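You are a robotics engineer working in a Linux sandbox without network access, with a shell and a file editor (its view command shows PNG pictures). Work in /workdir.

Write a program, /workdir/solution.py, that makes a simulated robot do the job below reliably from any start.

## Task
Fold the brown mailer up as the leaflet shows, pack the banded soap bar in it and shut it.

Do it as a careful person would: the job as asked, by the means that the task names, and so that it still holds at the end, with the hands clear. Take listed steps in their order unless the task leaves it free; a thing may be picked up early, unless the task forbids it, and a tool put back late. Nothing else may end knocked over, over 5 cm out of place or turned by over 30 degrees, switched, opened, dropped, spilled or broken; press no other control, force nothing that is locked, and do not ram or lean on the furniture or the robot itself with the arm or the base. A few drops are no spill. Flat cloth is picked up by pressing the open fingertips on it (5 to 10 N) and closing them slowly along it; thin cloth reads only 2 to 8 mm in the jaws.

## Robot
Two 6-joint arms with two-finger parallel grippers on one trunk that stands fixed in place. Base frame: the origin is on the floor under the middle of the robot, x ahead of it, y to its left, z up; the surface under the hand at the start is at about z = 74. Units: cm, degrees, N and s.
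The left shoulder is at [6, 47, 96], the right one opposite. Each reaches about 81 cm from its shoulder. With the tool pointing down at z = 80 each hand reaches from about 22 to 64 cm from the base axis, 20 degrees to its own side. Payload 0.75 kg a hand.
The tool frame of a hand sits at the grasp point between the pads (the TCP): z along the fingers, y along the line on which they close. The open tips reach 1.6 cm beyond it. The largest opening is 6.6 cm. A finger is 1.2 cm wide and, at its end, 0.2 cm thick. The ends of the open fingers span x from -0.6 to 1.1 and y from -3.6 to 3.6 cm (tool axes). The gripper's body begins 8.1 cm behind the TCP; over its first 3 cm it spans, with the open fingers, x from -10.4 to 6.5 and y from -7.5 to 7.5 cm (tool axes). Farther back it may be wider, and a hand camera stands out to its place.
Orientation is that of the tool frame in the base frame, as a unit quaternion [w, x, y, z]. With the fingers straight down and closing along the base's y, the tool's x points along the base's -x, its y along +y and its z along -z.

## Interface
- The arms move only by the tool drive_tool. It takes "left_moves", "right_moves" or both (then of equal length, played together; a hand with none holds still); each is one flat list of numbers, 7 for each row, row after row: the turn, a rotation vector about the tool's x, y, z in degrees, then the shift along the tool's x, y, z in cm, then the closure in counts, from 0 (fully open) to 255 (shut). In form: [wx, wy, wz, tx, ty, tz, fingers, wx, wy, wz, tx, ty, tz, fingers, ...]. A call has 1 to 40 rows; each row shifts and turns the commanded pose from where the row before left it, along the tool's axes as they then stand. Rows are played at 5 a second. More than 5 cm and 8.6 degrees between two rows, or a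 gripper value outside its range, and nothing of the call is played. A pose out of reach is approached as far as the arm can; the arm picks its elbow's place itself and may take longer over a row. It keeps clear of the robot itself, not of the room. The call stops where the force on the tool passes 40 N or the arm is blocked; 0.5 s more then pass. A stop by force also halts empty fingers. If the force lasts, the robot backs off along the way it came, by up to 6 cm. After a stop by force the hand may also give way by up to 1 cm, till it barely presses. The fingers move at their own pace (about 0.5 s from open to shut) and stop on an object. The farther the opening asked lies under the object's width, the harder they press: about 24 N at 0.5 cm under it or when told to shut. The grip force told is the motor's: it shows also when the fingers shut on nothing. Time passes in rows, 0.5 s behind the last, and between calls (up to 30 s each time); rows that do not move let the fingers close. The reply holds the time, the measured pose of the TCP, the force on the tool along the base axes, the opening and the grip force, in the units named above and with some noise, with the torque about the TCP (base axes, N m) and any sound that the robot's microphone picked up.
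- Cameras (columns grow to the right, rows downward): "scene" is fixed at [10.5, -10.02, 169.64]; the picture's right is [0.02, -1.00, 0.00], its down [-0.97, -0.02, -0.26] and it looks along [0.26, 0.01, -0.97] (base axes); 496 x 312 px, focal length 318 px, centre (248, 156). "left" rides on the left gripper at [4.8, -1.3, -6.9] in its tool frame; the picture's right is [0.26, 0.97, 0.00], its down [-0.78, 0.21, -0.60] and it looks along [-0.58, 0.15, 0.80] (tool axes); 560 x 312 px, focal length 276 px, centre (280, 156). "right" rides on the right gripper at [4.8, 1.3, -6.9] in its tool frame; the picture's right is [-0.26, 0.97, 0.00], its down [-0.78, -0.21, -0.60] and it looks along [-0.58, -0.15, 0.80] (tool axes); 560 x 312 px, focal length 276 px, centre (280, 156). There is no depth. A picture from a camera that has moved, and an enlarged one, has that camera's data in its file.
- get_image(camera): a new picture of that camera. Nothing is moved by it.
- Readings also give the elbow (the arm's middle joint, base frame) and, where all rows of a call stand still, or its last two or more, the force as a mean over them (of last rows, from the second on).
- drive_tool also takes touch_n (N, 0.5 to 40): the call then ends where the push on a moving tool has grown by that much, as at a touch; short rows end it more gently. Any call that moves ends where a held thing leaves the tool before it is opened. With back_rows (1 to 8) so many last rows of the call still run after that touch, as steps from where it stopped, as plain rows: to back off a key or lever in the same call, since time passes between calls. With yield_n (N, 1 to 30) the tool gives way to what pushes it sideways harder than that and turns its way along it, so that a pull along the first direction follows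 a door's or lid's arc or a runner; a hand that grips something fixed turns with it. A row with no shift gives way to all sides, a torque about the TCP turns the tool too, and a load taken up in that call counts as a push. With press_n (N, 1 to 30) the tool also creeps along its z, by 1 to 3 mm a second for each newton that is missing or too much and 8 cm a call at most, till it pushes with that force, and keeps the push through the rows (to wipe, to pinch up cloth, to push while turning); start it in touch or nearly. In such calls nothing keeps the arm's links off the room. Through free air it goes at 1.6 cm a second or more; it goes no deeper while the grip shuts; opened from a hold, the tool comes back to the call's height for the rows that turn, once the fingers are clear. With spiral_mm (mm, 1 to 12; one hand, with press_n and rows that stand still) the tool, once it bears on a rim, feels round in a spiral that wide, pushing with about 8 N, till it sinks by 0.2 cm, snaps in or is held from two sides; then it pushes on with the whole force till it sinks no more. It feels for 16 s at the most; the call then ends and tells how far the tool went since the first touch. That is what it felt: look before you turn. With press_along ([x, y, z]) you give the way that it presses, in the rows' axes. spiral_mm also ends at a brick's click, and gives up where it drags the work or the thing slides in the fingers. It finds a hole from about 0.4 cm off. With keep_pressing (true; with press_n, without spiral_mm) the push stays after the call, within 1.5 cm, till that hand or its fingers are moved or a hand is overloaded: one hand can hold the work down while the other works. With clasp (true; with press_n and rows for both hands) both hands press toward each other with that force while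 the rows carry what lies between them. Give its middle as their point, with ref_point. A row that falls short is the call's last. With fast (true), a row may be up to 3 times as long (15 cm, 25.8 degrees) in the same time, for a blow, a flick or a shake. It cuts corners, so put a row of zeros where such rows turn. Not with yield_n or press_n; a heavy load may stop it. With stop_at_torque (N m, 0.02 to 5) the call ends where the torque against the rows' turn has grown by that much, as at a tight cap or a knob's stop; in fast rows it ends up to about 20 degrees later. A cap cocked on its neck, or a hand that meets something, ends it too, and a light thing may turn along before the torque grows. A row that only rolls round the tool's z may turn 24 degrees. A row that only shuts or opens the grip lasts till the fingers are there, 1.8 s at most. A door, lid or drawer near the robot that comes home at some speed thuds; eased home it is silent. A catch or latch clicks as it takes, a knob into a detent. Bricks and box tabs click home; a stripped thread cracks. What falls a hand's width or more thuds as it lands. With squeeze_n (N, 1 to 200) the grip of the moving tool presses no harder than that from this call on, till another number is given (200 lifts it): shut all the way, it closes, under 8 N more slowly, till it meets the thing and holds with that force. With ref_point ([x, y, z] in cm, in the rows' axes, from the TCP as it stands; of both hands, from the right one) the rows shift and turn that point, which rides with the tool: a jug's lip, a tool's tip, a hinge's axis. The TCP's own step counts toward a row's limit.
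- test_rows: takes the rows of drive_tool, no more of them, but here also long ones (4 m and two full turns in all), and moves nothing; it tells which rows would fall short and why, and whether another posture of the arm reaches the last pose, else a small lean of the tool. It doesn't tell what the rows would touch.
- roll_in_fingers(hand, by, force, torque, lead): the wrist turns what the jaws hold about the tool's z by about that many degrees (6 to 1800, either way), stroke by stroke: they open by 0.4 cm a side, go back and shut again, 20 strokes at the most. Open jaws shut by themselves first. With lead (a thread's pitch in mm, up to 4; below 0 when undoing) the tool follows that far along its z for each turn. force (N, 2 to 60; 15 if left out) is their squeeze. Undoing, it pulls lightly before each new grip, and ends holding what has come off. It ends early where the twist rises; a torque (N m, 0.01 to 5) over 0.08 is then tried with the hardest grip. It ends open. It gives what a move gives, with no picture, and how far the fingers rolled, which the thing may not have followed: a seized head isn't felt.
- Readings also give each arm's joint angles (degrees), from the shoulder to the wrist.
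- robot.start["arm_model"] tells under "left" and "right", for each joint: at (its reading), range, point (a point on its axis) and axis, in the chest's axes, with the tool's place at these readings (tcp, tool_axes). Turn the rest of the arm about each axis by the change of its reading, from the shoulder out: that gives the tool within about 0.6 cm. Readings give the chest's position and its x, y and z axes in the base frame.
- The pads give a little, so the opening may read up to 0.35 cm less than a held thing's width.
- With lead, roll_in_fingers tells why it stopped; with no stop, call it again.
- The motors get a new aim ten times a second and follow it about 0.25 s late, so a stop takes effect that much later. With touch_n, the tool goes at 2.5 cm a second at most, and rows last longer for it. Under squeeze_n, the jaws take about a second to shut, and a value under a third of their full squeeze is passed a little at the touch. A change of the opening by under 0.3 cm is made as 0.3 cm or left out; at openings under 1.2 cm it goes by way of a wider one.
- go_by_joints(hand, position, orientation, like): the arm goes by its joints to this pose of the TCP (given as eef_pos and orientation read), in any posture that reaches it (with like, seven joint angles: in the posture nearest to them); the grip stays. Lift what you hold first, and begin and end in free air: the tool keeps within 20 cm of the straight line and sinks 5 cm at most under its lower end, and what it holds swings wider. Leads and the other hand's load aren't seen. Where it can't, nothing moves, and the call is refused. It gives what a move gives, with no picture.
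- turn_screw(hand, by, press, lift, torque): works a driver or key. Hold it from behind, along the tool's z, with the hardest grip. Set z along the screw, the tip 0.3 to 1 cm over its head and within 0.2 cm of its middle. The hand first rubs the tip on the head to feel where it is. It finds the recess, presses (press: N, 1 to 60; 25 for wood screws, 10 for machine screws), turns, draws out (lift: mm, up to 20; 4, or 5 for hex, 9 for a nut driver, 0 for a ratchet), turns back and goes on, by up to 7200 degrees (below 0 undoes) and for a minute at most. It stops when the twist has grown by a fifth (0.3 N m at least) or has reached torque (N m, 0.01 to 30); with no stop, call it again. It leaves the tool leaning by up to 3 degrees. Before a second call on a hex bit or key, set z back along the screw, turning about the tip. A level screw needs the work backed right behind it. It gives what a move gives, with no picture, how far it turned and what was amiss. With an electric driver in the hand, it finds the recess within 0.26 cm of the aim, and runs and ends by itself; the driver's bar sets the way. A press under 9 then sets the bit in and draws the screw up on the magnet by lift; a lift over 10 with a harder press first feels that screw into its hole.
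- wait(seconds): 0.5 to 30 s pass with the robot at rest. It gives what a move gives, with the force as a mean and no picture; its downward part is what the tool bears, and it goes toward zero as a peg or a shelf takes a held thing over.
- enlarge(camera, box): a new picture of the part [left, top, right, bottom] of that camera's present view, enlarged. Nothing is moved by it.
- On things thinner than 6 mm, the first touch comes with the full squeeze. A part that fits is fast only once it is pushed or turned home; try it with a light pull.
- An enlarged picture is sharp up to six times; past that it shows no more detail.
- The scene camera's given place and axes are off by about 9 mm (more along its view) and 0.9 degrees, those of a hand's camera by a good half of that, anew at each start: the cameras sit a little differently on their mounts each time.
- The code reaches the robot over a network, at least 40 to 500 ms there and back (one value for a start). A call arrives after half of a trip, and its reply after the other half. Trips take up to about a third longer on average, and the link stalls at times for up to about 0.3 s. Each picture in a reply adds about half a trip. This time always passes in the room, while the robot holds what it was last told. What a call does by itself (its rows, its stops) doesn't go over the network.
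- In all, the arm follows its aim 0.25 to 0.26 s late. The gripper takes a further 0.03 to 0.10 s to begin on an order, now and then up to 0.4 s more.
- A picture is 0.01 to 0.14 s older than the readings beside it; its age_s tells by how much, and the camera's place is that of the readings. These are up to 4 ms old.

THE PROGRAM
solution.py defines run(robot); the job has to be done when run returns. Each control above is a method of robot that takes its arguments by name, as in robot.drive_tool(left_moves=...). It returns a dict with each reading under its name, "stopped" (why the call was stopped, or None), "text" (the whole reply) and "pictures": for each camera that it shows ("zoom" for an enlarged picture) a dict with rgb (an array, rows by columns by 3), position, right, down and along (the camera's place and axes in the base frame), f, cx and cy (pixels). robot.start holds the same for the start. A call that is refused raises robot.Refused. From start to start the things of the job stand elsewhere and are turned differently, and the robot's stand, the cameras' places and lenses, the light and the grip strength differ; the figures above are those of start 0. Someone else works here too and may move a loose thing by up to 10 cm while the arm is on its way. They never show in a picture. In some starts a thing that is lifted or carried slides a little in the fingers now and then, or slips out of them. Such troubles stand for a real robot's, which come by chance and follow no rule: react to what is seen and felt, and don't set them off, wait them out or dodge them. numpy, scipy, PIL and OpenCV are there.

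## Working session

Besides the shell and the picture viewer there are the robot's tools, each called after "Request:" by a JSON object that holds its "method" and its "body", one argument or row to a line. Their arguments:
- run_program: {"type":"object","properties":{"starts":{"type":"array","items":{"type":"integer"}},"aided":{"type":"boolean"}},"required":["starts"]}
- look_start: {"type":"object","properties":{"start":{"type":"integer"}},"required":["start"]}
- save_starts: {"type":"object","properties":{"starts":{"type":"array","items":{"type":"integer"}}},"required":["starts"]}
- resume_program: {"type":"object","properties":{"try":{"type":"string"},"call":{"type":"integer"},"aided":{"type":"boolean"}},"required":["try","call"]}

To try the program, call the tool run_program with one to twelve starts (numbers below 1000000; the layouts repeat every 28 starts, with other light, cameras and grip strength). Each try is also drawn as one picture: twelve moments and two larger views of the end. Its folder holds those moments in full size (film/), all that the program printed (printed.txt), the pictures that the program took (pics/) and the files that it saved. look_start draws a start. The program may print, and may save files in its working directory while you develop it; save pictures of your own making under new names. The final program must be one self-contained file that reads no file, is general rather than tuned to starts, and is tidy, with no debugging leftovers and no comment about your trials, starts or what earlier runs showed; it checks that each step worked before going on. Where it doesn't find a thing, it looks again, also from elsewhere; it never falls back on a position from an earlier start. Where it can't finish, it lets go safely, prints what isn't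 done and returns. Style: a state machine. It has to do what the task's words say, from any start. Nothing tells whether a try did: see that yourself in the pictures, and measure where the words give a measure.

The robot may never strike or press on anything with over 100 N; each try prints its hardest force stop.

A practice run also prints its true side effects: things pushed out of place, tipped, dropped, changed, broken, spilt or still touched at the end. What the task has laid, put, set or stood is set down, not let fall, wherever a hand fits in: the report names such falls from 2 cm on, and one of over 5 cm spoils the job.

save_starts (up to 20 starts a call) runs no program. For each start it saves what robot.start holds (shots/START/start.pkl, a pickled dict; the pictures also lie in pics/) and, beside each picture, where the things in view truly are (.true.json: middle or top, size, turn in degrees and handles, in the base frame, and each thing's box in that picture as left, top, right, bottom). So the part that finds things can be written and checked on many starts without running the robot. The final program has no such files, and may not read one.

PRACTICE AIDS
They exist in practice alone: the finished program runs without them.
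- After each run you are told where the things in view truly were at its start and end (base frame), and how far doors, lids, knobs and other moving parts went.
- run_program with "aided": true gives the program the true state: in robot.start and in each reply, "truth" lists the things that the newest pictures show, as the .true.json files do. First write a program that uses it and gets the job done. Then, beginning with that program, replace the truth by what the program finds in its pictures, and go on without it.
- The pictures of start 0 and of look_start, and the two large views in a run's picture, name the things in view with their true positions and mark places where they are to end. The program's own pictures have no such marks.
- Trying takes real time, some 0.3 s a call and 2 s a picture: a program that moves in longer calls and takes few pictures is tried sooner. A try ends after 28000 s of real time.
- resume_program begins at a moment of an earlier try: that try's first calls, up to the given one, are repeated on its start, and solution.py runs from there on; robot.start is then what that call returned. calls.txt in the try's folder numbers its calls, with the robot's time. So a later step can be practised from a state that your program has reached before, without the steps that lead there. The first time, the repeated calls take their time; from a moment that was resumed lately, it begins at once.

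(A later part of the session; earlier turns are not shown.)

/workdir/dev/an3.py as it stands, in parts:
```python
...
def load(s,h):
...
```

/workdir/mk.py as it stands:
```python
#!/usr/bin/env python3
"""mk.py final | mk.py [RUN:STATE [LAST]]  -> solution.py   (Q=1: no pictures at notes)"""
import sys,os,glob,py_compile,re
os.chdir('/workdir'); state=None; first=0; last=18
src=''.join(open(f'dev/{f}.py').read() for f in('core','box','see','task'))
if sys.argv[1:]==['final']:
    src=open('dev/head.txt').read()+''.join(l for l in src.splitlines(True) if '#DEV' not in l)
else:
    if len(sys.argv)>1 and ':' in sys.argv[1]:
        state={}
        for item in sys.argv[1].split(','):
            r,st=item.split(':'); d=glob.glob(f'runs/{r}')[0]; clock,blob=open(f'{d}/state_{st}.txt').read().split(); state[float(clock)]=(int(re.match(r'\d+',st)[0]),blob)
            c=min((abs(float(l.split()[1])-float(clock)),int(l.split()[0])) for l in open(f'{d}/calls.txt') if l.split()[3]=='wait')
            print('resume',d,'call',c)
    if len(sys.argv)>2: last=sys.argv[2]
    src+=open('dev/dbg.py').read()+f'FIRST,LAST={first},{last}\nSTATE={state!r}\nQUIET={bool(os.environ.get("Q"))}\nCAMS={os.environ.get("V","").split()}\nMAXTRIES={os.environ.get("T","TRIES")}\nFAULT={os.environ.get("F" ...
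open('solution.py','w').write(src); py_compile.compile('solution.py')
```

```bash
cd /workdir && python3 - <<'E'
import pickle,numpy as np,json
rows=[]
for s in range(300,380):
    d=pickle.load(open(f'shots/{s}/start.pkl','rb')); P=d['pictures']; c=P['scene']
    p=np.array(c['position']); v=p-(35,0,74); el=np.degrees(np.arcsin(v[2]/np.linalg.norm(v))); az=np.degrees(np.arctan2(v[1],-v[0]))
    st=[]
    for k in('scene','left','right'):
        im=P[k]['rgb'].astype(float); b=im.reshape(-1,3); w=b[b.sum(1)>=np.percentile(b.sum(1),80)].mean(0)
        st.append(f'{w.mean():.0f}/{w[0]/w[2]:.2f}')
    print(s,s%28,f'az{az:.0f} el{el:.0f} d{np.linalg.norm(v):.0f} f{c["f"]:.0f}',*st,end=' | ' if s%2==0 else '\n')
E
```

```text
300 20 az-23 el75 d100 f326 144/1.28 149/1.16 187/1.33 | 301 21 az-43 el71 d94 f376 174/1.09 151/1.11 160/0.98
302 22 az-29 el77 d132 f429 138/1.35 159/1.14 154/1.19 | 303 23 az-23 el74 d94 f362 151/1.17 158/1.22 152/1.13
304 24 az71 el64 d94 f387 165/1.28 150/1.34 150/1.22 | 305 25 az-44 el75 d99 f287 150/1.22 146/1.17 174/1.14
306 26 az-48 el71 d131 f429 137/1.14 152/1.17 148/1.11 | 307 27 az-113 el71 d126 f429 154/1.21 143/1.12 143/1.25
308 0 az-60 el74 d100 f344 142/1.19 190/1.14 142/1.19 | 309 1 az-54 el70 d131 f429 162/1.26 159/1.20 172/1.14
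310 2 az-72 el66 d102 f429 155/1.12 159/1.23 142/1.15 | 311 3 az-43 el39 d92 f429 144/1.24 143/1.25 143/1.24
312 4 az-46 el78 d96 f325 138/1.14 147/1.04 144/1.14 | 313 5 az-57 el70 d100 f382 128/1.11 135/1.07 131/1.05
314 6 az-53 el82 d98 f323 143/1.26 170/1.20 143/1.22 | 315 7 az-41 el67 d100 f320 147/1.19 117/1.20 137/1.22
316 8 az-44 el79 d99 f316 168/1.21 177/1.07 188/1.17 | 317 9 az-43 el79 d97 f324 118/1.10 140/1.26 153/1.19
318 10 az-25 el80 d96 f300 145/1.13 156/1.09 132/1.17 | 319 11 az-50 el73 d97 f337 169/1.24 181/1.14 156/1.21
320 12 az-50 el80 d99 f295 143/1.15 145/1.29 156/1.10 | 321 13 az-59 el69 d100 f319 141/1.17 142/1.23 139/1.16
322 14 az-53 el68 d99 f346 187/1.19 166/1.14 176/1.19 | 323 15 az-75 el79 d125 f429 144/1.13 153/1.12 115/1.32
324 16 az-26 el72 d97 f383 167/1.12 197/1.08 237/1.05 | 325 17 az-11 el82 d99 f370 166/1.23 166/1.14 142/1.10
326 18 az-46 el68 d137 f429 161/1.25 179/1.24 177/1.19 | 327 19 az-41 el68 d138 f429 177/1.18 162/1.19 181/1.13
328 20 az-33 el72 d134 f429 167/1.16 172/1.09 185/1.05 | 329 21 az-52 el74 d95 f376 119/1.31 141/1.35 131/1.28
330 22 az-39 el81 d97 f307 165/1.23 154/1.12 147/1.16 | 331 23 az-10 el72 d93 f360 137/1.30 133/1.36 134/1.30
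332 24 az-84 el37 d99 f403 152/1.09 141/1.19 154/1.14 | 333 25 az-59 el76 d99 f304 150/1.12 157/1.17 142/1.15
334 26 az-51 el81 d96 f301 171/1.07 187/1.05 161/1.09 | 335 27 az-125 el64 d126 f394 190/1.19 172/1.19 150/1.27
336 0 az-38 el76 d100 f320 152/1.18 169/1.14 140/1.16 | 337 1 az65 el40 d115 f429 144/1.15 163/1.14 148/1.18
338 2 az-33 el81 d98 f311 137/1.20 168/1.08 172/1.15 | 339 3 az-52 el74 d97 f300 138/1.33 143/1.30 131/1.29
340 4 az-67 el68 d131 f429 140/1.17 167/1.20 167/1.10 | 341 5 az-4 el73 d96 f338 176/1.34 177/1.31 172/1.28
342 6 az-28 el72 d97 f376 144/1.30 136/1.18 149/1.19 | 343 7 az-72 el76 d101 f314 138/1.20 155/1.06 167/1.28
344 8 az-44 el71 d99 f294 164/1.33 168/1.30 166/1.42 | 345 9 az-70 el72 d98 f361 143/1.10 109/1.15 133/1.05
346 10 az-62 el76 d96 f334 168/1.15 126/1.12 137/1.16 | 347 11 az-35 el74 d95 f353 147/1.18 150/1.29 142/1.19
348 12 az-55 el77 d98 f306 150/1.23 120/1.29 151/1.27 | 349 13 az-37 el72 d134 f427 153/1.04 165/1.34 146/1.10
350 14 az-45 el75 d100 f324 142/1.20 147/1.18 136/1.21 | 351 15 az-108 el79 d99 f304 168/1.08 166/1.09 130/1.11
352 16 az-52 el81 d98 f353 152/1.06 173/1.12 164/1.11 | 353 17 az-18 el76 d99 f375 181/1.24 192/1.14 182/1.20
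354 18 az-34 el70 d102 f313 158/1.29 184/1.23 158/1.22 | 355 19 az30 el81 d100 f429 152/1.13 162/1.24 169/1.15
356 20 az-59 el75 d100 f329 153/1.22 138/1.21 137/1.19 | 357 21 az-29 el72 d93 f370 149/1.32 136/1.25 141/1.26
358 22 az-55 el67 d98 f413 162/1.10 141/1.13 188/1.05 | 359 23 az-8 el72 d94 f359 166/1.26 161/1.39 204/1.12
360 24 az-56 el70 d101 f296 137/1.09 181/1.15 124/1.12 | 361 25 az4 el83 d99 f328 161/1.10 132/1.24 146/1.17
362 26 az-28 el72 d131 f429 135/1.04 134/1.14 154/0.94 | 363 27 az-113 el75 d127 f414 142/1.08 170/1.16 167/1.21
364 0 az-11 el69 d100 f343 144/1.13 158/1.17 136/1.11 | 365 1 az-35 el73 d95 f359 152/1.17 146/1.17 146/1.23
366 2 az-66 el72 d99 f392 156/1.31 143/1.23 143/1.22 | 367 3 az-26 el73 d96 f334 146/1.12 164/1.08 153/1.08
368 4 az74 el55 d88 f377 160/1.15 168/1.09 154/1.17 | 369 5 az-86 el38 d96 f429 158/1.15 185/1.18 160/1.24
370 6 az-59 el79 d98 f319 137/1.10 147/1.17 148/1.24 | 371 7 az-43 el67 d102 f334 181/1.20 174/1.11 181/1.27
372 8 az-47 el75 d99 f283 145/1.35 151/1.15 165/1.24 | 373 9 az-40 el80 d98 f322 132/1.18 154/1.31 162/1.10
374 10 az-60 el77 d96 f323 128/1.27 171/1.27 166/1.27 | 375 11 az-44 el69 d95 f330 175/1.18 166/1.24 146/1.12
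376 12 az-21 el73 d97 f354 147/1.25 159/1.22 148/1.11 | 377 13 az-38 el78 d100 f296 137/1.26 138/1.30 127/1.21
378 14 az-57 el71 d100 f340 158/1.24 136/1.23 157/1.17 | 379 15 az-71 el71 d125 f429 142/1.19 140/1.14 128/1.22
```

```bash
cd /workdir && Q=1 ./mk.py && tail -6 solution.py
```

```text
FIRST,LAST=0,18
STATE=None
QUIET=True
CAMS=[]
MAXTRIES=TRIES
FAULT=None
```

Request:
{"method": "run_program", "body": {
  "starts": [218,304,311,332,337,368,369,335,362,324,344,351],
  "aided": true
}}

```text
start 218: the program ran to its end; ended at 1287 s after 586 calls; force stops 0; side effects: none; picture: runs/137_start218/film.png
truly, at the start (base frame, cm): brown mailer middle [31.2, -4.3, 74.1], turned -91.0 degrees; banded soap bar middle [44.9, -25.4, 75.5], turned 36.0 degrees; brown mailer inside top [31.6, -4.3, 74.3], turned -91.0 degrees; guest soap middle [38.8, -37.0, 76.7], turned -88.0 degrees; guest soap middle [32.8, -37.0, 76.7], turned -92.0 degrees; guest soap middle [44.8, -37.0, 76.7], turned -93.0 degrees; guest soap middle [26.8, -37.0, 76.7], turned -87.0 degrees; brown mailer right inner wall middle [30.9, -21.9, 74.1], turned to -0.0 degrees (shut 90.0, open 0.0); brown mailer right wall top middle [31.0, -18.9, 74.1], turned to -0.0 degrees (shut 90.0, open 0.0); brown mailer right back ear middle [38.8, -15.1, 74.1], turned to 0.0 degrees (shut 90.0, open 0.0); brown mailer right outer wall middle [31.0, -15.9, 74.1], turned to -0.0 degrees (shut 90.0, open 0.0); washcloth middle [34.1, -57.7, 76.0], its own corners [[35.4, -57.5, 74.5], [42.9, -65.9, 74.5], [22.1, -57.0, 74.5], [34.6, -43.8, 74.6]], 40% lying open; brown mailer left outer wall middle [31.3, 7.3, 74.1], turned to -0.0 degrees (shut 90.0, open 0.0); brown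 mailer left front ear middle [23.5, 6.6, 74.1], turned to -0.0 degrees (shut 90.0, open 0.0); brown mailer left wall top middle [31.3, 10.4, 74.1], turned to -0.0 degrees (shut 90.0, open 0.0); brown mailer right lid wing middle [46.7, -14.1, 74.1], turned to 0.0 degrees (shut 90.0, open 0.0)
truly, at the end (base frame, cm): guest soap middle [32.8, -37.0, 76.7], turned -92.0 degrees; guest soap middle [26.8, -37.0, 76.7], turned -87.0 degrees; guest soap middle [38.8, -37.0, 76.7], turned -88.0 degrees; guest soap middle [44.8, -37.0, 76.7], turned -93.0 degrees; brown mailer right wall top middle [32.2, -11.8, 79.7], turned to 82.4 degrees (shut 90.0, open 0.0); brown mailer right outer wall middle [32.2, -12.1, 76.9], turned to 89.5 degrees (shut 90.0, open 0.0); brown mailer right inner wall middle [32.3, -11.4, 77.1], turned to 96.8 degrees (shut 90.0, open 0.0); brown mailer left wall top middle [33.0, 5.2, 79.7], turned to 80.8 degrees (shut 90.0, open 0.0); brown mailer left outer wall middle [33.0, 5.6, 76.9], turned to 89.6 degrees (shut 90.0, open 0.0); brown mailer left inner wall middle [33.0, 4.9, 77.1], turned to 98.3 degrees (shut 90.0, open 0.0); brown mailer lid middle [32.6, -3.3, 79.4], turned to 91.3 degrees (shut 90.0, open 0.0); brown mailer front wall middle [27.4, -3.0, 76.9], turned to 89.1 degrees (shut 90.0, open 0.0); washcloth middle [34.1, -57.7, 76.0], its own corners [[35.4, -57.5, 74.5], [42.9, -65.9, 74.5], [22.1, -57.0, 74.5], [34.6, -43.8, 74.6]], 40% lying open
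truly, parts that move: brown mailer right inner wall turns from 90 (shut) to 0 (open) degrees: -0 at the start, -0 to 109.4 on the way, 96.8 at the end; brown mailer right wall top turns from 90 (shut) to 0 (open) degrees: -0 at the start, -0.3 to 98.5 on the way, 82.4 at the end; brown mailer right back ear turns from 90 (shut) to 0 (open) degrees: 0 at the start, -31.1 to 141.8 on the way, 89.5 at the end; brown mailer right outer wall turns from 90 (shut) to 0 (open) degrees: -0 at the start, -0.6 to 90.5 on the way, 89.5 at the end; brown mailer left outer wall turns from 90 (shut) to 0 (open) degrees: -0 at the start, -0 to 90.5 on the way, 89.6 at the end; brown mailer left front ear turns from 90 (shut) to 0 (open) degrees: -0 at the start, -6.9 to 150 on the way, 89.4 at the end; brown mailer left wall top turns from 90 (shut) to 0 (open) degrees: -0 at the start, -0 to 98.2 on the way, 80.8 at the end; brown mailer right lid wing turns from 90 (shut) to 0 (open) degrees: 0 at the start, -0.5 to 164.4 on the way, 94.9 at the end

start 304: the program ran to its end; ended at 1485 s after 629 calls; force stops 0; side effects: none; picture: runs/137_start304/film.png
truly, at the start (base frame, cm): brown mailer middle [36.9, -1.4, 74.1], turned -116.0 degrees; banded soap bar middle [33.0, -32.5, 75.5], turned 0.0 degrees; brown mailer inside top [37.3, -1.6, 74.3], turned -116.0 degrees; brown mailer front wall middle [29.8, 2.0, 74.1], turned to 0.0 degrees (shut 90.0, open 0.0); brown mailer left front ear middle [34.6, 11.6, 74.1], turned to -0.0 degrees (shut 90.0, open 0.0); brown mailer left outer wall middle [41.9, 9.0, 74.1], turned to -0.0 degrees (shut 90.0, open 0.0); brown mailer left wall top middle [43.3, 11.8, 74.1], turned to -0.0 degrees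 (shut 90.0, open 0.0); brown mailer back wall middle [44.0, -4.8, 74.1], turned to -0.0 degrees (shut 90.0, open 0.0); brown mailer left back ear middle [48.5, 4.9, 74.1], turned to 0.0 degrees (shut 90.0, open 0.0); brown mailer left inner wall middle [44.6, 14.5, 74.1], turned to -0.0 degrees (shut 90.0, open 0.0); brown mailer right front ear middle [25.2, -7.7, 74.1], turned to -0.0 degrees (shut 90.0, open 0.0); brown mailer right outer wall middle [31.8, -11.8, 74.1], turned to -0.0 degrees (shut 90.0, open 0.0); guest soap middle [38.8, -42.0, 76.7], turned -88.0 degrees; guest soap middle [44.8, -42.0, 76.7], turned -93.0 degrees; guest soap middle [32.8, -42.0, 76.7], turned -92.0 degrees; brown mailer right back ear middle [39.2, -14.4, 74.1], turned to 0.0 degrees (shut 90.0, open 0.0)
truly, at the end (base frame, cm): guest soap middle [32.8, -42.0, 76.7], turned -92.0 degrees; guest soap middle [26.8, -42.0, 76.7], turned -87.0 degrees; guest soap middle [38.8, -42.0, 76.7], turned -88.0 degrees; guest soap middle [44.8, -42.0, 76.7], turned -93.0 degrees; brown mailer right wall top middle [34.2, -16.2, 79.7], turned to 79.8 degrees (shut 90.0, open 0.0); brown mailer right outer wall middle [34.2, -16.5, 76.9], turned to 89.6 degrees (shut 90.0, open 0.0); brown mailer right inner wall middle [34.1, -15.8, 77.1], turned to 99.4 degrees (shut 90.0, open 0.0); brown mailer left wall top middle [33.2, 0.8, 79.7], turned to 83.0 degrees (shut 90.0, open 0.0); brown mailer left outer wall middle [33.2, 1.1, 76.9], turned to 89.5 degrees (shut 90.0, open 0.0); brown mailer lid middle [33.7, -7.7, 79.4], turned to 91.4 degrees (shut 90.0, open 0.0); brown mailer left inner wall middle [33.2, 0.4, 77.1], turned to 96.2 degrees (shut 90.0, open 0.0); brown mailer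 left lid wing middle [33.3, -0.1, 77.4], turned to 93.1 degrees (shut 90.0, open 0.0); brown mailer front wall middle [28.5, -8.0, 76.9], turned to 89.2 degrees (shut 90.0, open 0.0); brown mailer tuck flap middle [28.8, -8.0, 76.8], turned to 88.1 degrees (shut 90.0, open 0.0); brown mailer back wall middle [38.7, -7.4, 76.9], turned to 91.2 degrees (shut 90.0, open 0.0); washcloth middle [34.1, -62.7, 76.0], its own corners [[35.4, -62.5, 74.5], [42.8, -70.9, 74.5], [22.0, -62.0, 74.5], [34.5, -48.8, 74.6]], 40% lying open
truly, parts that move: brown mailer front wall turns from 90 (shut) to 0 (open) degrees: 0 at the start, 0 to 138.9 on the way, 89.2 at the end; brown mailer left front ear turns from 90 (shut) to 0 (open) degrees: -0 at the start, -8.7 to 148.4 on the way, 89.4 at the end; brown mailer left outer wall turns from 90 (shut) to 0 (open) degrees: -0 at the start, -0 to 90.5 on the way, 89.5 at the end; brown mailer left wall top turns from 90 (shut) to 0 (open) degrees: -0 at the start, -0 to 97.8 on the way, 83 at the end; brown mailer back wall turns from 90 (shut) to 0 (open) degrees: -0 at the start, -0 to 149.1 on the way, 91.2 at the end; brown mailer left back ear turns from 90 (shut) to 0 (open) degrees: 0 at the start, -31.3 to 138.2 on the way, 89.5 at the end; brown mailer left inner wall turns from 90 (shut) to 0 (open) degrees: -0 at the start, -0 to 110.3 on the way, 96.2 at the end; brown mailer right front ear turns from 90 (shut) to 0 (open) degrees: -0 at the start, -8.7 to 143.5 on the way, 89.4 at the end
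pack the soap bar: the soap bar has been moved

start 311: the program ran to its end; ended at 1424 s after 632 calls; force stops 0; side effects: none; picture: runs/137_start311/film.png
truly, at the start (base frame, cm): brown mailer middle [32.3, 0.9, 74.1], turned -122.0 degrees; banded soap bar middle [32.6, -26.7, 75.5], turned -7.0 degrees; brown mailer inside top [32.6, 0.7, 74.3], turned -122.0 degrees; guest soap middle [38.8, -37.0, 76.7], turned -88.0 degrees; guest soap middle [44.8, -37.0, 76.7], turned -93.0 degrees; guest soap middle [32.8, -37.0, 76.7], turned -92.0 degrees; brown mailer right lid wing middle [40.4, -15.6, 74.1], turned to 0.0 degrees (shut 90.0, open 0.0); guest soap middle [26.8, -37.0, 76.7], turned -87.0 degrees; brown mailer front wall middle [25.6, 5.1, 74.1], turned to 0.0 degrees (shut 90.0, open 0.0); brown mailer right back ear middle [33.2, -12.3, 74.1], turned to 0.0 degrees (shut 90.0, open 0.0); brown mailer left front ear middle [31.4, 14.1, 74.1], turned to -0.0 degrees (shut 90.0, open 0.0); brown mailer left outer wall middle [38.4, 10.7, 74.1], turned to -0.0 degrees (shut 90.0, open 0.0); brown mailer back wall middle [39.0, -3.3, 74.1], turned to -0.0 degrees (shut 90.0, open 0.0); brown mailer right outer wall middle [26.1, -8.9, 74.1], turned to -0.0 degrees (shut 90.0, open 0.0); brown mailer left wall top middle [40.1, 13.3, 74.1], turned to -0.0 degrees (shut 90.0, open 0.0); brown mailer tuck flap middle [51.8, -11.3, 74.1], turned to -0.0 degrees (shut 90.0, open 0.0)
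truly, at the end (base frame, cm): guest soap middle [32.8, -37.0, 76.7], turned -92.0 degrees; guest soap middle [26.8, -37.0, 76.7], turned -87.0 degrees; guest soap middle [38.8, -37.0, 76.7], turned -88.0 degrees; guest soap middle [44.8, -37.0, 76.7], turned -93.0 degrees; brown mailer right wall top middle [32.6, -11.8, 79.7], turned to 80.3 degrees (shut 90.0, open 0.0); brown mailer right outer wall middle [32.6, -12.1, 76.9], turned to 89.6 degrees (shut 90.0, open 0.0); brown mailer right inner wall middle [32.6, -11.4, 77.1], turned to 98.8 degrees (shut 90.0, open 0.0); brown mailer right lid wing middle [32.7, -10.8, 77.4], turned to 94.2 degrees (shut 90.0, open 0.0); brown mailer left wall top middle [32.4, 5.2, 79.7], turned to 81.9 degrees (shut 90.0, open 0.0); brown mailer left outer wall middle [32.4, 5.6, 76.9], turned to 89.5 degrees (shut 90.0, open 0.0); brown mailer left inner wall middle [32.4, 4.9, 77.1], turned to 97.2 degrees (shut 90.0, open 0.0); brown mailer lid middle [32.6, -3.3, 79.4], turned to 91.3 degrees (shut 90.0, open 0.0); brown mailer tuck flap middle [27.6, -3.3, 76.8], turned to 88.2 degrees (shut 90.0, open 0.0); brown mailer front wall middle [27.3, -3.3, 76.9], turned to 89.1 degrees (shut 90.0, open 0.0); washcloth middle [34.1, -57.7, 76.0], its own corners [[35.4, -57.5, 74.5], [42.8, -65.9, 74.5], [22.0, -57.0, 74.5], [34.5, -43.8, 74.6]], 40% lying open
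truly, parts that move: brown mailer right lid wing turns from 90 (shut) to 0 (open) degrees: 0 at the start, -0.7 to 168.1 on the way, 94.2 at the end; brown mailer front wall turns from 90 (shut) to 0 (open) degrees: 0 at the start, 0 to 139.2 on the way, 89.1 at the end; brown mailer right back ear turns from 90 (shut) to 0 (open) degrees: 0 at the start, -34.3 to 141.2 on the way, 89.5 at the end; brown mailer left front ear turns from 90 (shut) to 0 (open) degrees: -0 at the start, -9.2 to 151.2 on the way, 89.4 at the end; brown mailer left outer wall turns from 90 (shut) to 0 (open) degrees: -0 at the start, -0 to 90.5 on the way, 89.5 at the end; brown mailer back wall turns from 90 (shut) to 0 (open) degrees: -0 at the start, -0 to 149.8 on the way, 91.3 at the end; brown mailer right outer wall turns from 90 (shut) to 0 (open) degrees: -0 at the start, -0.2 to 90.5 on the way, 89.6 at the end; brown mailer left wall top turns from 90 (shut) to 0 (open) degrees: -0 at the start, -0 to 96.7 on the way, 81.9 at the end

start 332: the program ran to its end; ended at 1266 s after 571 calls; force stops 0; side effects: none; picture: runs/137_start332/film.png
truly, at the start (base frame, cm): brown mailer middle [36.9, -1.4, 74.1], turned -116.0 degrees; banded soap bar middle [33.0, -32.4, 75.5], turned 0.0 degrees; brown mailer inside top [37.3, -1.6, 74.3], turned -116.0 degrees; brown mailer left front ear middle [34.6, 11.6, 74.1], turned to -0.0 degrees (shut 90.0, open 0.0); brown mailer front wall middle [29.8, 2.0, 74.1], turned to 0.0 degrees (shut 90.0, open 0.0); brown mailer left outer wall middle [41.9, 9.1, 74.1], turned to -0.0 degrees (shut 90.0, open 0.0); brown mailer left wall top middle [43.3, 11.8, 74.1], turned to -0.0 degrees (shut 90.0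, open 0.0); brown mailer left inner wall middle [44.6, 14.5, 74.1], turned to -0.0 degrees (shut 90.0, open 0.0); brown mailer left back ear middle [48.5, 4.9, 74.1], turned to 0.0 degrees (shut 90.0, open 0.0); brown mailer back wall middle [44.0, -4.8, 74.1], turned to -0.0 degrees (shut 90.0, open 0.0); brown mailer right front ear middle [25.2, -7.7, 74.1], turned to -0.0 degrees (shut 90.0, open 0.0); guest soap middle [38.8, -42.0, 76.7], turned -88.0 degrees; guest soap middle [32.8, -42.0, 76.7], turned -92.0 degrees; brown mailer right outer wall middle [31.8, -11.8, 74.1], turned to -0.0 degrees (shut 90.0, open 0.0); guest soap middle [44.8, -42.0, 76.7], turned -93.0 degrees; guest soap middle [26.8, -42.0, 76.7], turned -87.0 degrees
truly, at the end (base frame, cm): guest soap middle [32.8, -42.0, 76.7], turned -92.0 degrees; guest soap middle [26.8, -42.0, 76.7], turned -87.0 degrees; guest soap middle [38.8, -42.0, 76.7], turned -88.0 degrees; brown mailer right wall top middle [33.1, -15.6, 79.7], turned to 80.4 degrees (shut 90.0, open 0.0); guest soap middle [44.8, -42.0, 76.7], turned -93.0 degrees; brown mailer right outer wall middle [33.1, -16.0, 76.9], turned to 89.6 degrees (shut 90.0, open 0.0); brown mailer right inner wall middle [33.1, -15.3, 77.1], turned to 98.7 degrees (shut 90.0, open 0.0); brown mailer left wall top middle [33.5, 1.4, 79.7], turned to 80.6 degrees (shut 90.0, open 0.0); brown mailer left outer wall middle [33.5, 1.7, 76.9], turned to 89.6 degrees (shut 90.0, open 0.0); brown mailer left inner wall middle [33.5, 1.0, 77.1], turned to 98.6 degrees (shut 90.0, open 0.0); brown mailer lid middle [33.3, -7.1, 79.4], turned to 91.4 degrees (shut 90.0, open 0.0); brown mailer front wall middle [28.1, -7.0, 76.9], turned to 89.2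 degrees (shut 90.0, open 0.0); washcloth middle [34.1, -62.7, 76.0], its own corners [[35.4, -62.5, 74.5], [42.9, -70.9, 74.5], [22.1, -62.0, 74.5], [34.6, -48.8, 74.6]], 40% lying open
truly, parts that move: brown mailer left front ear turns from 90 (shut) to 0 (open) degrees: -0 at the start, -4.4 to 147.6 on the way, 89.4 at the end; brown mailer front wall turns from 90 (shut) to 0 (open) degrees: 0 at the start, 0 to 136.8 on the way, 89.2 at the end; brown mailer left outer wall turns from 90 (shut) to 0 (open) degrees: -0 at the start, -0 to 90.5 on the way, 89.6 at the end; brown mailer left wall top turns from 90 (shut) to 0 (open) degrees: -0 at the start, -0 to 97.6 on the way, 80.6 at the end; brown mailer left inner wall turns from 90 (shut) to 0 (open) degrees: -0 at the start, -0 to 109.6 on the way, 98.6 at the end; brown mailer left back ear turns from 90 (shut) to 0 (open) degrees: 0 at the start, -32.6 to 135.2 on the way, 89.5 at the end; brown mailer back wall turns from 90 (shut) to 0 (open) degrees: -0 at the start, -0 to 149.4 on the way, 91.3 at the end; brown mailer right front ear turns from 90 (shut) to 0 (open) degrees: -0 at the start, -4.4 to 147 on the way, 89.4 at the end

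start 337: the program ran to its end; ended at 1400 s after 603 calls; force stops 0; side effects: none; picture: runs/137_start337/film.png
truly, at the start (base frame, cm): brown mailer middle [34.5, -7.9, 74.1], turned -114.0 degrees; banded soap bar middle [37.9, -27.6, 75.5], turned -24.0 degrees; brown mailer inside top [34.9, -8.1, 74.3], turned -114.0 degrees; guest soap middle [32.8, -37.0, 76.7], turned -92.0 degrees; guest soap middle [38.8, -37.0, 76.7], turned -88.0 degrees; guest soap middle [26.8, -37.0, 76.7], turned -87.0 degrees; guest soap middle [44.8, -37.0, 76.7], turned -93.0 degrees; brown mailer right inner wall middle [27.4, -24.1, 74.1], turned to -0.0 degrees (shut 90.0, open 0.0); brown mailer right back ear middle [37.3, -20.9, 74.1], turned to 0.0 degrees (shut 90.0, open 0.0); brown mailer right outer wall middle [29.9, -18.6, 74.1], turned to -0.0 degrees (shut 90.0, open 0.0); brown mailer right lid wing middle [45.0, -23.1, 74.1], turned to 0.0 degrees (shut 90.0, open 0.0); brown mailer left front ear middle [31.7, 5.0, 74.1], turned to -0.0 degrees (shut 90.0, open 0.0); brown mailer front wall middle [27.3, -4.8, 74.1], turned to 0.0 degrees (shut 90.0, open 0.0); brown mailer left outer wall middle [39.1, 2.7, 74.1], turned to -0.0 degrees (shut 90.0, open 0.0); brown mailer left wall top middle [40.4, 5.5, 74.1], turned to -0.0 degrees (shut 90.0, open 0.0); brown mailer right front ear middle [23.1, -14.7, 74.1], turned to -0.0 degrees (shut 90.0, open 0.0)
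truly, at the end (base frame, cm): guest soap middle [32.8, -37.0, 76.7], turned -92.0 degrees; guest soap middle [26.8, -37.0, 76.7], turned -87.0 degrees; guest soap middle [38.8, -37.0, 76.7], turned -88.0 degrees; guest soap middle [44.8, -37.0, 76.7], turned -93.0 degrees; brown mailer right wall top middle [33.0, -11.5, 79.7], turned to 80.7 degrees (shut 90.0, open 0.0); brown mailer right outer wall middle [33.0, -11.8, 76.9], turned to 89.6 degrees (shut 90.0, open 0.0); brown mailer right inner wall middle [33.0, -11.1, 77.1], turned to 98.5 degrees (shut 90.0, open 0.0); brown mailer left wall top middle [32.5, 5.5, 79.7], turned to 81.6 degrees (shut 90.0, open 0.0); brown mailer left outer wall middle [32.5, 5.9, 76.9], turned to 89.5 degrees (shut 90.0, open 0.0); brown mailer left inner wall middle [32.5, 5.2, 77.1], turned to 97.6 degrees (shut 90.0, open 0.0); brown mailer lid middle [32.8, -3.0, 79.4], turned to 91.4 degrees (shut 90.0, open 0.0); brown mailer front wall middle [27.5, -3.1, 76.9], turned to 89.2 degrees (shut 90.0, open 0.0); washcloth middle [34.1, -57.7, 76.0], its own corners [[35.4, -57.5, 74.5], [42.8, -65.9, 74.5], [22.0, -57.0, 74.5], [34.5, -43.8, 74.6]], 40% lying open; mailer leaflet middle [71.8, -8.7, 87.3], turned -93.0 degrees
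truly, parts that move: brown mailer right inner wall turns from 90 (shut) to 0 (open) degrees: -0 at the start, -0 to 110.9 on the way, 98.5 at the end; brown mailer right back ear turns from 90 (shut) to 0 (open) degrees: 0 at the start, -35.2 to 140.9 on the way, 89.5 at the end; brown mailer right outer wall turns from 90 (shut) to 0 (open) degrees: -0 at the start, -0.3 to 90.5 on the way, 89.6 at the end; brown mailer right lid wing turns from 90 (shut) to 0 (open) degrees: 0 at the start, 0 to 161.1 on the way, 93.3 at the end; brown mailer left front ear turns from 90 (shut) to 0 (open) degrees: -0 at the start, -2.7 to 154.1 on the way, 89.4 at the end; brown mailer front wall turns from 90 (shut) to 0 (open) degrees: 0 at the start, 0 to 135.8 on the way, 89.2 at the end; brown mailer left outer wall turns from 90 (shut) to 0 (open) degrees: -0 at the start, -0 to 90.5 on the way, 89.5 at the end; brown mailer left wall top turns from 90 (shut) to 0 (open) degrees: -0 at the start, -0 to 97.9 on the way, 81.6 at the end

start 368: the program ran to its end; ended at 1335 s after 572 calls; force stops 0; side effects: none; picture: runs/137_start368/film.png
truly, at the start (base frame, cm): brown mailer middle [33.5, -5.4, 74.1], turned -75.0 degrees; banded soap bar middle [48.6, -24.6, 75.5], turned 178.0 degrees; brown mailer inside top [33.9, -5.3, 74.3], turned -75.0 degrees; brown mailer left outer wall middle [30.4, 5.8, 74.1], turned to -0.0 degrees (shut 90.0, open 0.0); brown mailer left wall top middle [29.6, 8.8, 74.1], turned to -0.0 degrees (shut 90.0, open 0.0); brown mailer left front ear middle [23.2, 2.9, 74.1], turned to -0.0 degrees (shut 90.0, open 0.0); brown mailer left inner wall middle [28.8, 11.7, 74.1], turned to -0.0 degrees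 (shut 90.0, open 0.0); brown mailer right inner wall middle [38.2, -22.4, 74.1], turned to -0.0 degrees (shut 90.0, open 0.0); brown mailer right wall top middle [37.4, -19.5, 74.1], turned to -0.0 degrees (shut 90.0, open 0.0); brown mailer left back ear middle [38.1, 7.1, 74.1], turned to 0.0 degrees (shut 90.0, open 0.0); guest soap middle [32.8, -37.0, 76.7], turned -92.0 degrees; brown mailer right outer wall middle [36.6, -16.5, 74.1], turned to -0.0 degrees (shut 90.0, open 0.0); guest soap middle [38.8, -37.0, 76.7], turned -88.0 degrees; brown mailer right front ear middle [28.9, -17.8, 74.1], turned to -0.0 degrees (shut 90.0, open 0.0); brown mailer front wall middle [25.9, -7.5, 74.1], turned to 0.0 degrees (shut 90.0, open 0.0); guest soap middle [26.8, -37.0, 76.7], turned -87.0 degrees
truly, at the end (base frame, cm): guest soap middle [32.8, -37.0, 76.7], turned -92.0 degrees; guest soap middle [26.8, -37.0, 76.7], turned -87.0 degrees; guest soap middle [38.8, -37.0, 76.7], turned -88.0 degrees; brown mailer right wall top middle [32.4, -12.5, 79.7], turned to 80.5 degrees (shut 90.0, open 0.0); guest soap middle [44.8, -37.0, 76.7], turned -93.0 degrees; brown mailer right outer wall middle [32.4, -12.8, 76.9], turned to 89.6 degrees (shut 90.0, open 0.0); brown mailer right inner wall middle [32.4, -12.1, 77.1], turned to 98.6 degrees (shut 90.0, open 0.0); brown mailer left wall top middle [32.9, 4.5, 79.7], turned to 81.4 degrees (shut 90.0, open 0.0); brown mailer left outer wall middle [32.9, 4.9, 76.9], turned to 89.6 degrees (shut 90.0, open 0.0); brown mailer left inner wall middle [32.8, 4.2, 77.1], turned to 97.8 degrees (shut 90.0, open 0.0); brown mailer lid middle [32.6, -4.0, 79.4], turned to 91.4 degrees (shut 90.0, open 0.0); brown mailer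 left lid wing middle [32.9, 3.5, 77.4], turned to 94.9 degrees (shut 90.0, open 0.0); brown mailer front wall middle [27.4, -3.8, 76.9], turned to 89.2 degrees (shut 90.0, open 0.0); brown mailer back wall middle [37.7, -4.1, 76.9], turned to 91.3 degrees (shut 90.0, open 0.0); washcloth middle [34.1, -57.7, 76.0], its own corners [[35.4, -57.5, 74.5], [42.8, -65.9, 74.5], [22.0, -57.0, 74.5], [34.5, -43.8, 74.6]], 40% lying open
truly, parts that move: brown mailer left outer wall turns from 90 (shut) to 0 (open) degrees: -0 at the start, -0 to 90.5 on the way, 89.6 at the end; brown mailer left wall top turns from 90 (shut) to 0 (open) degrees: -0 at the start, -0 to 97.5 on the way, 81.4 at the end; brown mailer left front ear turns from 90 (shut) to 0 (open) degrees: -0 at the start, -6.1 to 151.5 on the way, 89.4 at the end; brown mailer left inner wall turns from 90 (shut) to 0 (open) degrees: -0 at the start, -0 to 109.5 on the way, 97.8 at the end; brown mailer right inner wall turns from 90 (shut) to 0 (open) degrees: -0 at the start, -0 to 110.4 on the way, 98.6 at the end; brown mailer right wall top turns from 90 (shut) to 0 (open) degrees: -0 at the start, -0.3 to 98.4 on the way, 80.5 at the end; brown mailer left back ear turns from 90 (shut) to 0 (open) degrees: 0 at the start, -27.3 to 137.9 on the way, 89.5 at the end; brown mailer right outer wall turns from 90 (shut) to 0 (open) degrees: -0 at the start, -0.3 to 90.5 on the way, 89.6 at the end

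start 369: the program ran to its end; ended at 1308 s after 626 calls; force stops 0; side effects: none; picture: runs/137_start369/film.png
truly, at the start (base frame, cm): brown mailer middle [32.4, -4.2, 74.1], turned -85.0 degrees; banded soap bar middle [46.8, -27.5, 75.5], turned 14.0 degrees; brown mailer inside top [32.8, -4.1, 74.3], turned -85.0 degrees; brown mailer right inner wall middle [33.9, -21.8, 74.1], turned to -0.0 degrees (shut 90.0, open 0.0); brown mailer right wall top middle [33.6, -18.8, 74.1], turned to -0.0 degrees (shut 90.0, open 0.0); guest soap middle [32.8, -37.0, 76.7], turned -92.0 degrees; brown mailer right outer wall middle [33.4, -15.7, 74.1], turned to -0.0 degrees (shut 90.0, open 0.0); guest soap middle [38.8, -37.0, 76.7], turned -88.0 degrees; guest soap middle [26.8, -37.0, 76.7], turned -87.0 degrees; brown mailer right front ear middle [25.6, -15.5, 74.1], turned to -0.0 degrees (shut 90.0, open 0.0); brown mailer right back ear middle [41.0, -14.2, 74.1], turned to 0.0 degrees (shut 90.0, open 0.0); brown mailer left front ear middle [23.7, 5.8, 74.1], turned to -0.0 degrees (shut 90.0, open 0.0); brown mailer left outer wall middle [31.4, 7.4, 74.1], turned to -0.0 degrees (shut 90.0, open 0.0); guest soap middle [44.8, -37.0, 76.7], turned -93.0 degrees; brown mailer left wall top middle [31.1, 10.5, 74.1], turned to -0.0 degrees (shut 90.0, open 0.0); brown mailer front wall middle [24.5, -4.9, 74.1], turned to 0.0 degrees (shut 90.0, open 0.0)
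truly, at the end (base frame, cm): guest soap middle [32.8, -37.0, 76.7], turned -92.0 degrees; guest soap middle [26.8, -37.0, 76.7], turned -87.0 degrees; guest soap middle [38.8, -37.0, 76.7], turned -88.0 degrees; brown mailer right wall top middle [31.4, -11.4, 79.7], turned to 81.5 degrees (shut 90.0, open 0.0); guest soap middle [44.8, -37.0, 76.7], turned -93.0 degrees; brown mailer right outer wall middle [31.5, -11.7, 76.9], turned to 89.5 degrees (shut 90.0, open 0.0); brown mailer right inner wall middle [31.4, -11.0, 77.1], turned to 97.7 degrees (shut 90.0, open 0.0); brown mailer left wall top middle [31.0, 5.6, 79.7], turned to 80.7 degrees (shut 90.0, open 0.0); brown mailer left outer wall middle [30.9, 6.0, 76.9], turned to 89.6 degrees (shut 90.0, open 0.0); brown mailer left inner wall middle [31.0, 5.2, 77.1], turned to 98.4 degrees (shut 90.0, open 0.0); brown mailer lid middle [31.2, -2.9, 79.4], turned to 91.3 degrees (shut 90.0, open 0.0); brown mailer front wall middle [26.0, -3.0, 76.9], turned to 89.1 degrees (shut 90.0, open 0.0); washcloth middle [34.1, -57.7, 76.0], its own corners [[35.4, -57.5, 74.5], [42.8, -65.9, 74.5], [22.0, -57.0, 74.5], [34.5, -43.8, 74.6]], 40% lying open
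truly, parts that move: brown mailer right inner wall turns from 90 (shut) to 0 (open) degrees: -0 at the start, -0 to 110.2 on the way, 97.7 at the end; brown mailer right wall top turns from 90 (shut) to 0 (open) degrees: -0 at the start, -0.3 to 98.2 on the way, 81.5 at the end; brown mailer right outer wall turns from 90 (shut) to 0 (open) degrees: -0 at the start, -0.1 to 90.5 on the way, 89.5 at the end; brown mailer right front ear turns from 90 (shut) to 0 (open) degrees: -0 at the start, -11.3 to 145.1 on the way, 89.4 at the end; brown mailer right back ear turns from 90 (shut) to 0 (open) degrees: 0 at the start, -28.7 to 142.2 on the way, 89.5 at the end; brown mailer left front ear turns from 90 (shut) to 0 (open) degrees: -0 at the start, -11.3 to 149.3 on the way, 89.4 at the end; brown mailer left outer wall turns from 90 (shut) to 0 (open) degrees: -0 at the start, -0 to 90.5 on the way, 89.6 at the end; brown mailer left wall top turns from 90 (shut) to 0 (open) degrees: -0 at the start, -0 to 98.2 on the way, 80.7 at the end

start 335: the program ran to its end; ended at 432 s after 248 calls; force stops 0; side effects: order box left inner is still touched; picture: runs/137_start335/film.png
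truly, at the start (base frame, cm): brown mailer middle [39.6, 7.7, 74.1], turned -55.0 degrees; banded soap bar middle [64.4, -12.0, 75.5], turned -128.0 degrees; brown mailer inside top [40.0, 7.9, 74.3], turned -55.0 degrees; brown mailer left back ear middle [39.9, 20.9, 74.1], turned to 0.0 degrees (shut 90.0, open 0.0); brown mailer left outer wall middle [33.0, 17.2, 74.1], turned to -0.0 degrees (shut 90.0, open 0.0); brown mailer left wall top middle [31.2, 19.8, 74.1], turned to -0.0 degrees (shut 90.0, open 0.0); brown mailer left inner wall middle [29.5, 22.2, 74.1], turned to -0.0 degrees (shut 90.0, open 0.0); brown mailer left lid wing middle [47.0, 24.6, 74.1], turned to 0.0 degrees (shut 90.0, open 0.0); brown mailer left front ear middle [27.1, 12.1, 74.1], turned to -0.0 degrees (shut 90.0, open 0.0); brown mailer back wall middle [46.1, 12.2, 74.1], turned to -0.0 degrees (shut 90.0, open 0.0); brown mailer lid middle [52.5, 16.6, 74.1], turned to -0.0 degrees (shut 90.0, open 0.0); brown mailer front wall middle [33.2, 3.2, 74.1], turned to 0.0 degrees (shut 90.0, open 0.0); brown mailer tuck flap middle [58.5, 20.8, 74.1], turned to -0.0 degrees (shut 90.0, open 0.0); brown mailer right back ear middle [52.1, 3.3, 74.1], turned to 0.0 degrees (shut 90.0, open 0.0); brown mailer right outer wall middle [46.2, -1.8, 74.1], turned to -0.0 degrees (shut 90.0, open 0.0); brown mailer right lid wing middle [58.0, 8.7, 74.1], turned to 0.0 degrees (shut 90.0, open 0.0)
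truly, at the end (base frame, cm): brown mailer middle [20.3, -23.8, 7.0], turned -32.0 degrees; banded soap bar middle [64.4, -12.0, 75.5], turned -128.0 degrees; brown mailer inside top [20.1, -24.1, 6.8], turned -32.0 degrees; guest soap middle [66.3, -21.3, 76.7], turned -42.0 degrees; guest soap middle [70.6, -17.1, 76.7], turned -47.0 degrees
truly, parts that move: brown mailer left back ear turns from 90 (shut) to 0 (open) degrees: 0 at the start, 0 to 0.2 on the way, 0.2 at the end; brown mailer left outer wall turns from 90 (shut) to 0 (open) degrees: -0 at the start, -0 to 1 on the way, 0.2 at the end; brown mailer left wall top turns from 90 (shut) to 0 (open) degrees: -0 at the start, -0 to 0.1 on the way, 0.1 at the end; brown mailer left inner wall turns from 90 (shut) to 0 (open) degrees: -0 at the start, -0 to -0 on the way, -0 at the end; brown mailer left lid wing turns from 90 (shut) to 0 (open) degrees: 0 at the start, 0 to 0.2 on the way, 0.2 at the end; brown mailer left front ear turns from 90 (shut) to 0 (open) degrees: -0 at the start, -7.2 to -0 on the way, -0.8 at the end; brown mailer back wall turns from 90 (shut) to 0 (open) degrees: -0 at the start, -0.1 to 1.6 on the way, -0 at the end; brown mailer lid turns from 90 (shut) to 0 (open) degrees: -0 at the start, -0.1 to 1.2 on the way, -0 at the end

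start 362: the program ran to its end; ended at 1270 s after 578 calls; force stops 0; side effects: none; picture: runs/137_start362/film.png
truly, at the start (base frame, cm): brown mailer middle [40.0, 1.1, 74.1], turned -122.0 degrees; banded soap bar middle [35.3, -25.8, 75.5], turned 11.0 degrees; brown mailer inside top [40.3, 0.9, 74.3], turned -122.0 degrees; guest soap middle [44.8, -37.0, 76.7], turned -93.0 degrees; guest soap middle [38.8, -37.0, 76.7], turned -88.0 degrees; guest soap middle [32.8, -37.0, 76.7], turned -92.0 degrees; brown mailer front wall middle [33.3, 5.4, 74.1], turned to 0.0 degrees (shut 90.0, open 0.0); brown mailer left front ear middle [39.2, 14.4, 74.1], turned to -0.0 degrees (shut 90.0, open 0.0); brown mailer right lid wing middle [48.0, -15.5, 74.1], turned to 0.0 degrees (shut 90.0, open 0.0); guest soap middle [26.8, -37.0, 76.7], turned -87.0 degrees; brown mailer left outer wall middle [46.2, 10.9, 74.1], turned to -0.0 degrees (shut 90.0, open 0.0); brown mailer left wall top middle [47.9, 13.5, 74.1], turned to -0.0 degrees (shut 90.0, open 0.0); brown mailer right back ear middle [40.8, -12.1, 74.1], turned to 0.0 degrees (shut 90.0, open 0.0); brown mailer right front ear middle [27.7, -3.7, 74.1], turned to -0.0 degrees (shut 90.0, open 0.0); brown mailer left inner wall middle [49.5, 16.1, 74.1], turned to -0.0 degrees (shut 90.0, open 0.0); brown mailer back wall middle [46.7, -3.1, 74.1], turned to -0.0 degrees (shut 90.0, open 0.0)
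truly, at the end (base frame, cm): brown mailer middle [32.5, -3.2, 74.1], turned -93.0 degrees; guest soap middle [32.8, -37.0, 76.7], turned -92.0 degrees; guest soap middle [26.8, -37.0, 76.7], turned -87.0 degrees; guest soap middle [38.8, -37.0, 76.7], turned -88.0 degrees; guest soap middle [44.8, -37.0, 76.7], turned -93.0 degrees; brown mailer right wall top middle [32.0, -11.7, 79.7], turned to 80.0 degrees (shut 90.0, open 0.0); brown mailer right outer wall middle [31.9, -12.1, 76.9], turned to 89.6 degrees (shut 90.0, open 0.0); brown mailer right inner wall middle [32.0, -11.3, 77.1], turned to 99.2 degrees (shut 90.0, open 0.0); brown mailer right lid wing middle [32.1, -10.7, 77.4], turned to 95.3 degrees (shut 90.0, open 0.0); brown mailer left wall top middle [33.0, 5.3, 79.7], turned to 81.0 degrees (shut 90.0, open 0.0); brown mailer left outer wall middle [33.0, 5.6, 76.9], turned to 89.6 degrees (shut 90.0, open 0.0); brown mailer left inner wall middle [32.9, 4.9, 77.1], turned to 98.2 degrees (shut 90.0, open 0.0); brown mailer lid middle [32.5, -3.2, 79.4], turned to 91.3 degrees (shut 90.0, open 0.0); brown mailer back wall middle [37.5, -3.5, 76.9], turned to 91.3 degrees (shut 90.0, open 0.0); brown mailer tuck flap middle [27.6, -2.9, 76.8], turned to 88.2 degrees (shut 90.0, open 0.0); brown mailer front wall middle [27.3, -2.9, 76.9], turned to 89.1 degrees (shut 90.0, open 0.0)
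truly, parts that move: brown mailer front wall turns from 90 (shut) to 0 (open) degrees: 0 at the start, 0 to 136.4 on the way, 89.1 at the end; brown mailer left front ear turns from 90 (shut) to 0 (open) degrees: -0 at the start, -3.7 to 146.3 on the way, 89.4 at the end; brown mailer right lid wing turns from 90 (shut) to 0 (open) degrees: 0 at the start, -0.2 to 168.5 on the way, 95.3 at the end; brown mailer left outer wall turns from 90 (shut) to 0 (open) degrees: -0 at the start, -0 to 90.5 on the way, 89.6 at the end; brown mailer left wall top turns from 90 (shut) to 0 (open) degrees: -0 at the start, -0 to 97.5 on the way, 81 at the end; brown mailer right back ear turns from 90 (shut) to 0 (open) degrees: 0 at the start, -29.6 to 139.9 on the way, 89.5 at the end; brown mailer right front ear turns from 90 (shut) to 0 (open) degrees: -0 at the start, -3.7 to 147.4 on the way, 89.4 at the end; brown mailer left inner wall turns from 90 (shut) to 0 (open) degrees: -0 at the start, -0 to 111.2 on the way, 98.2 at the end

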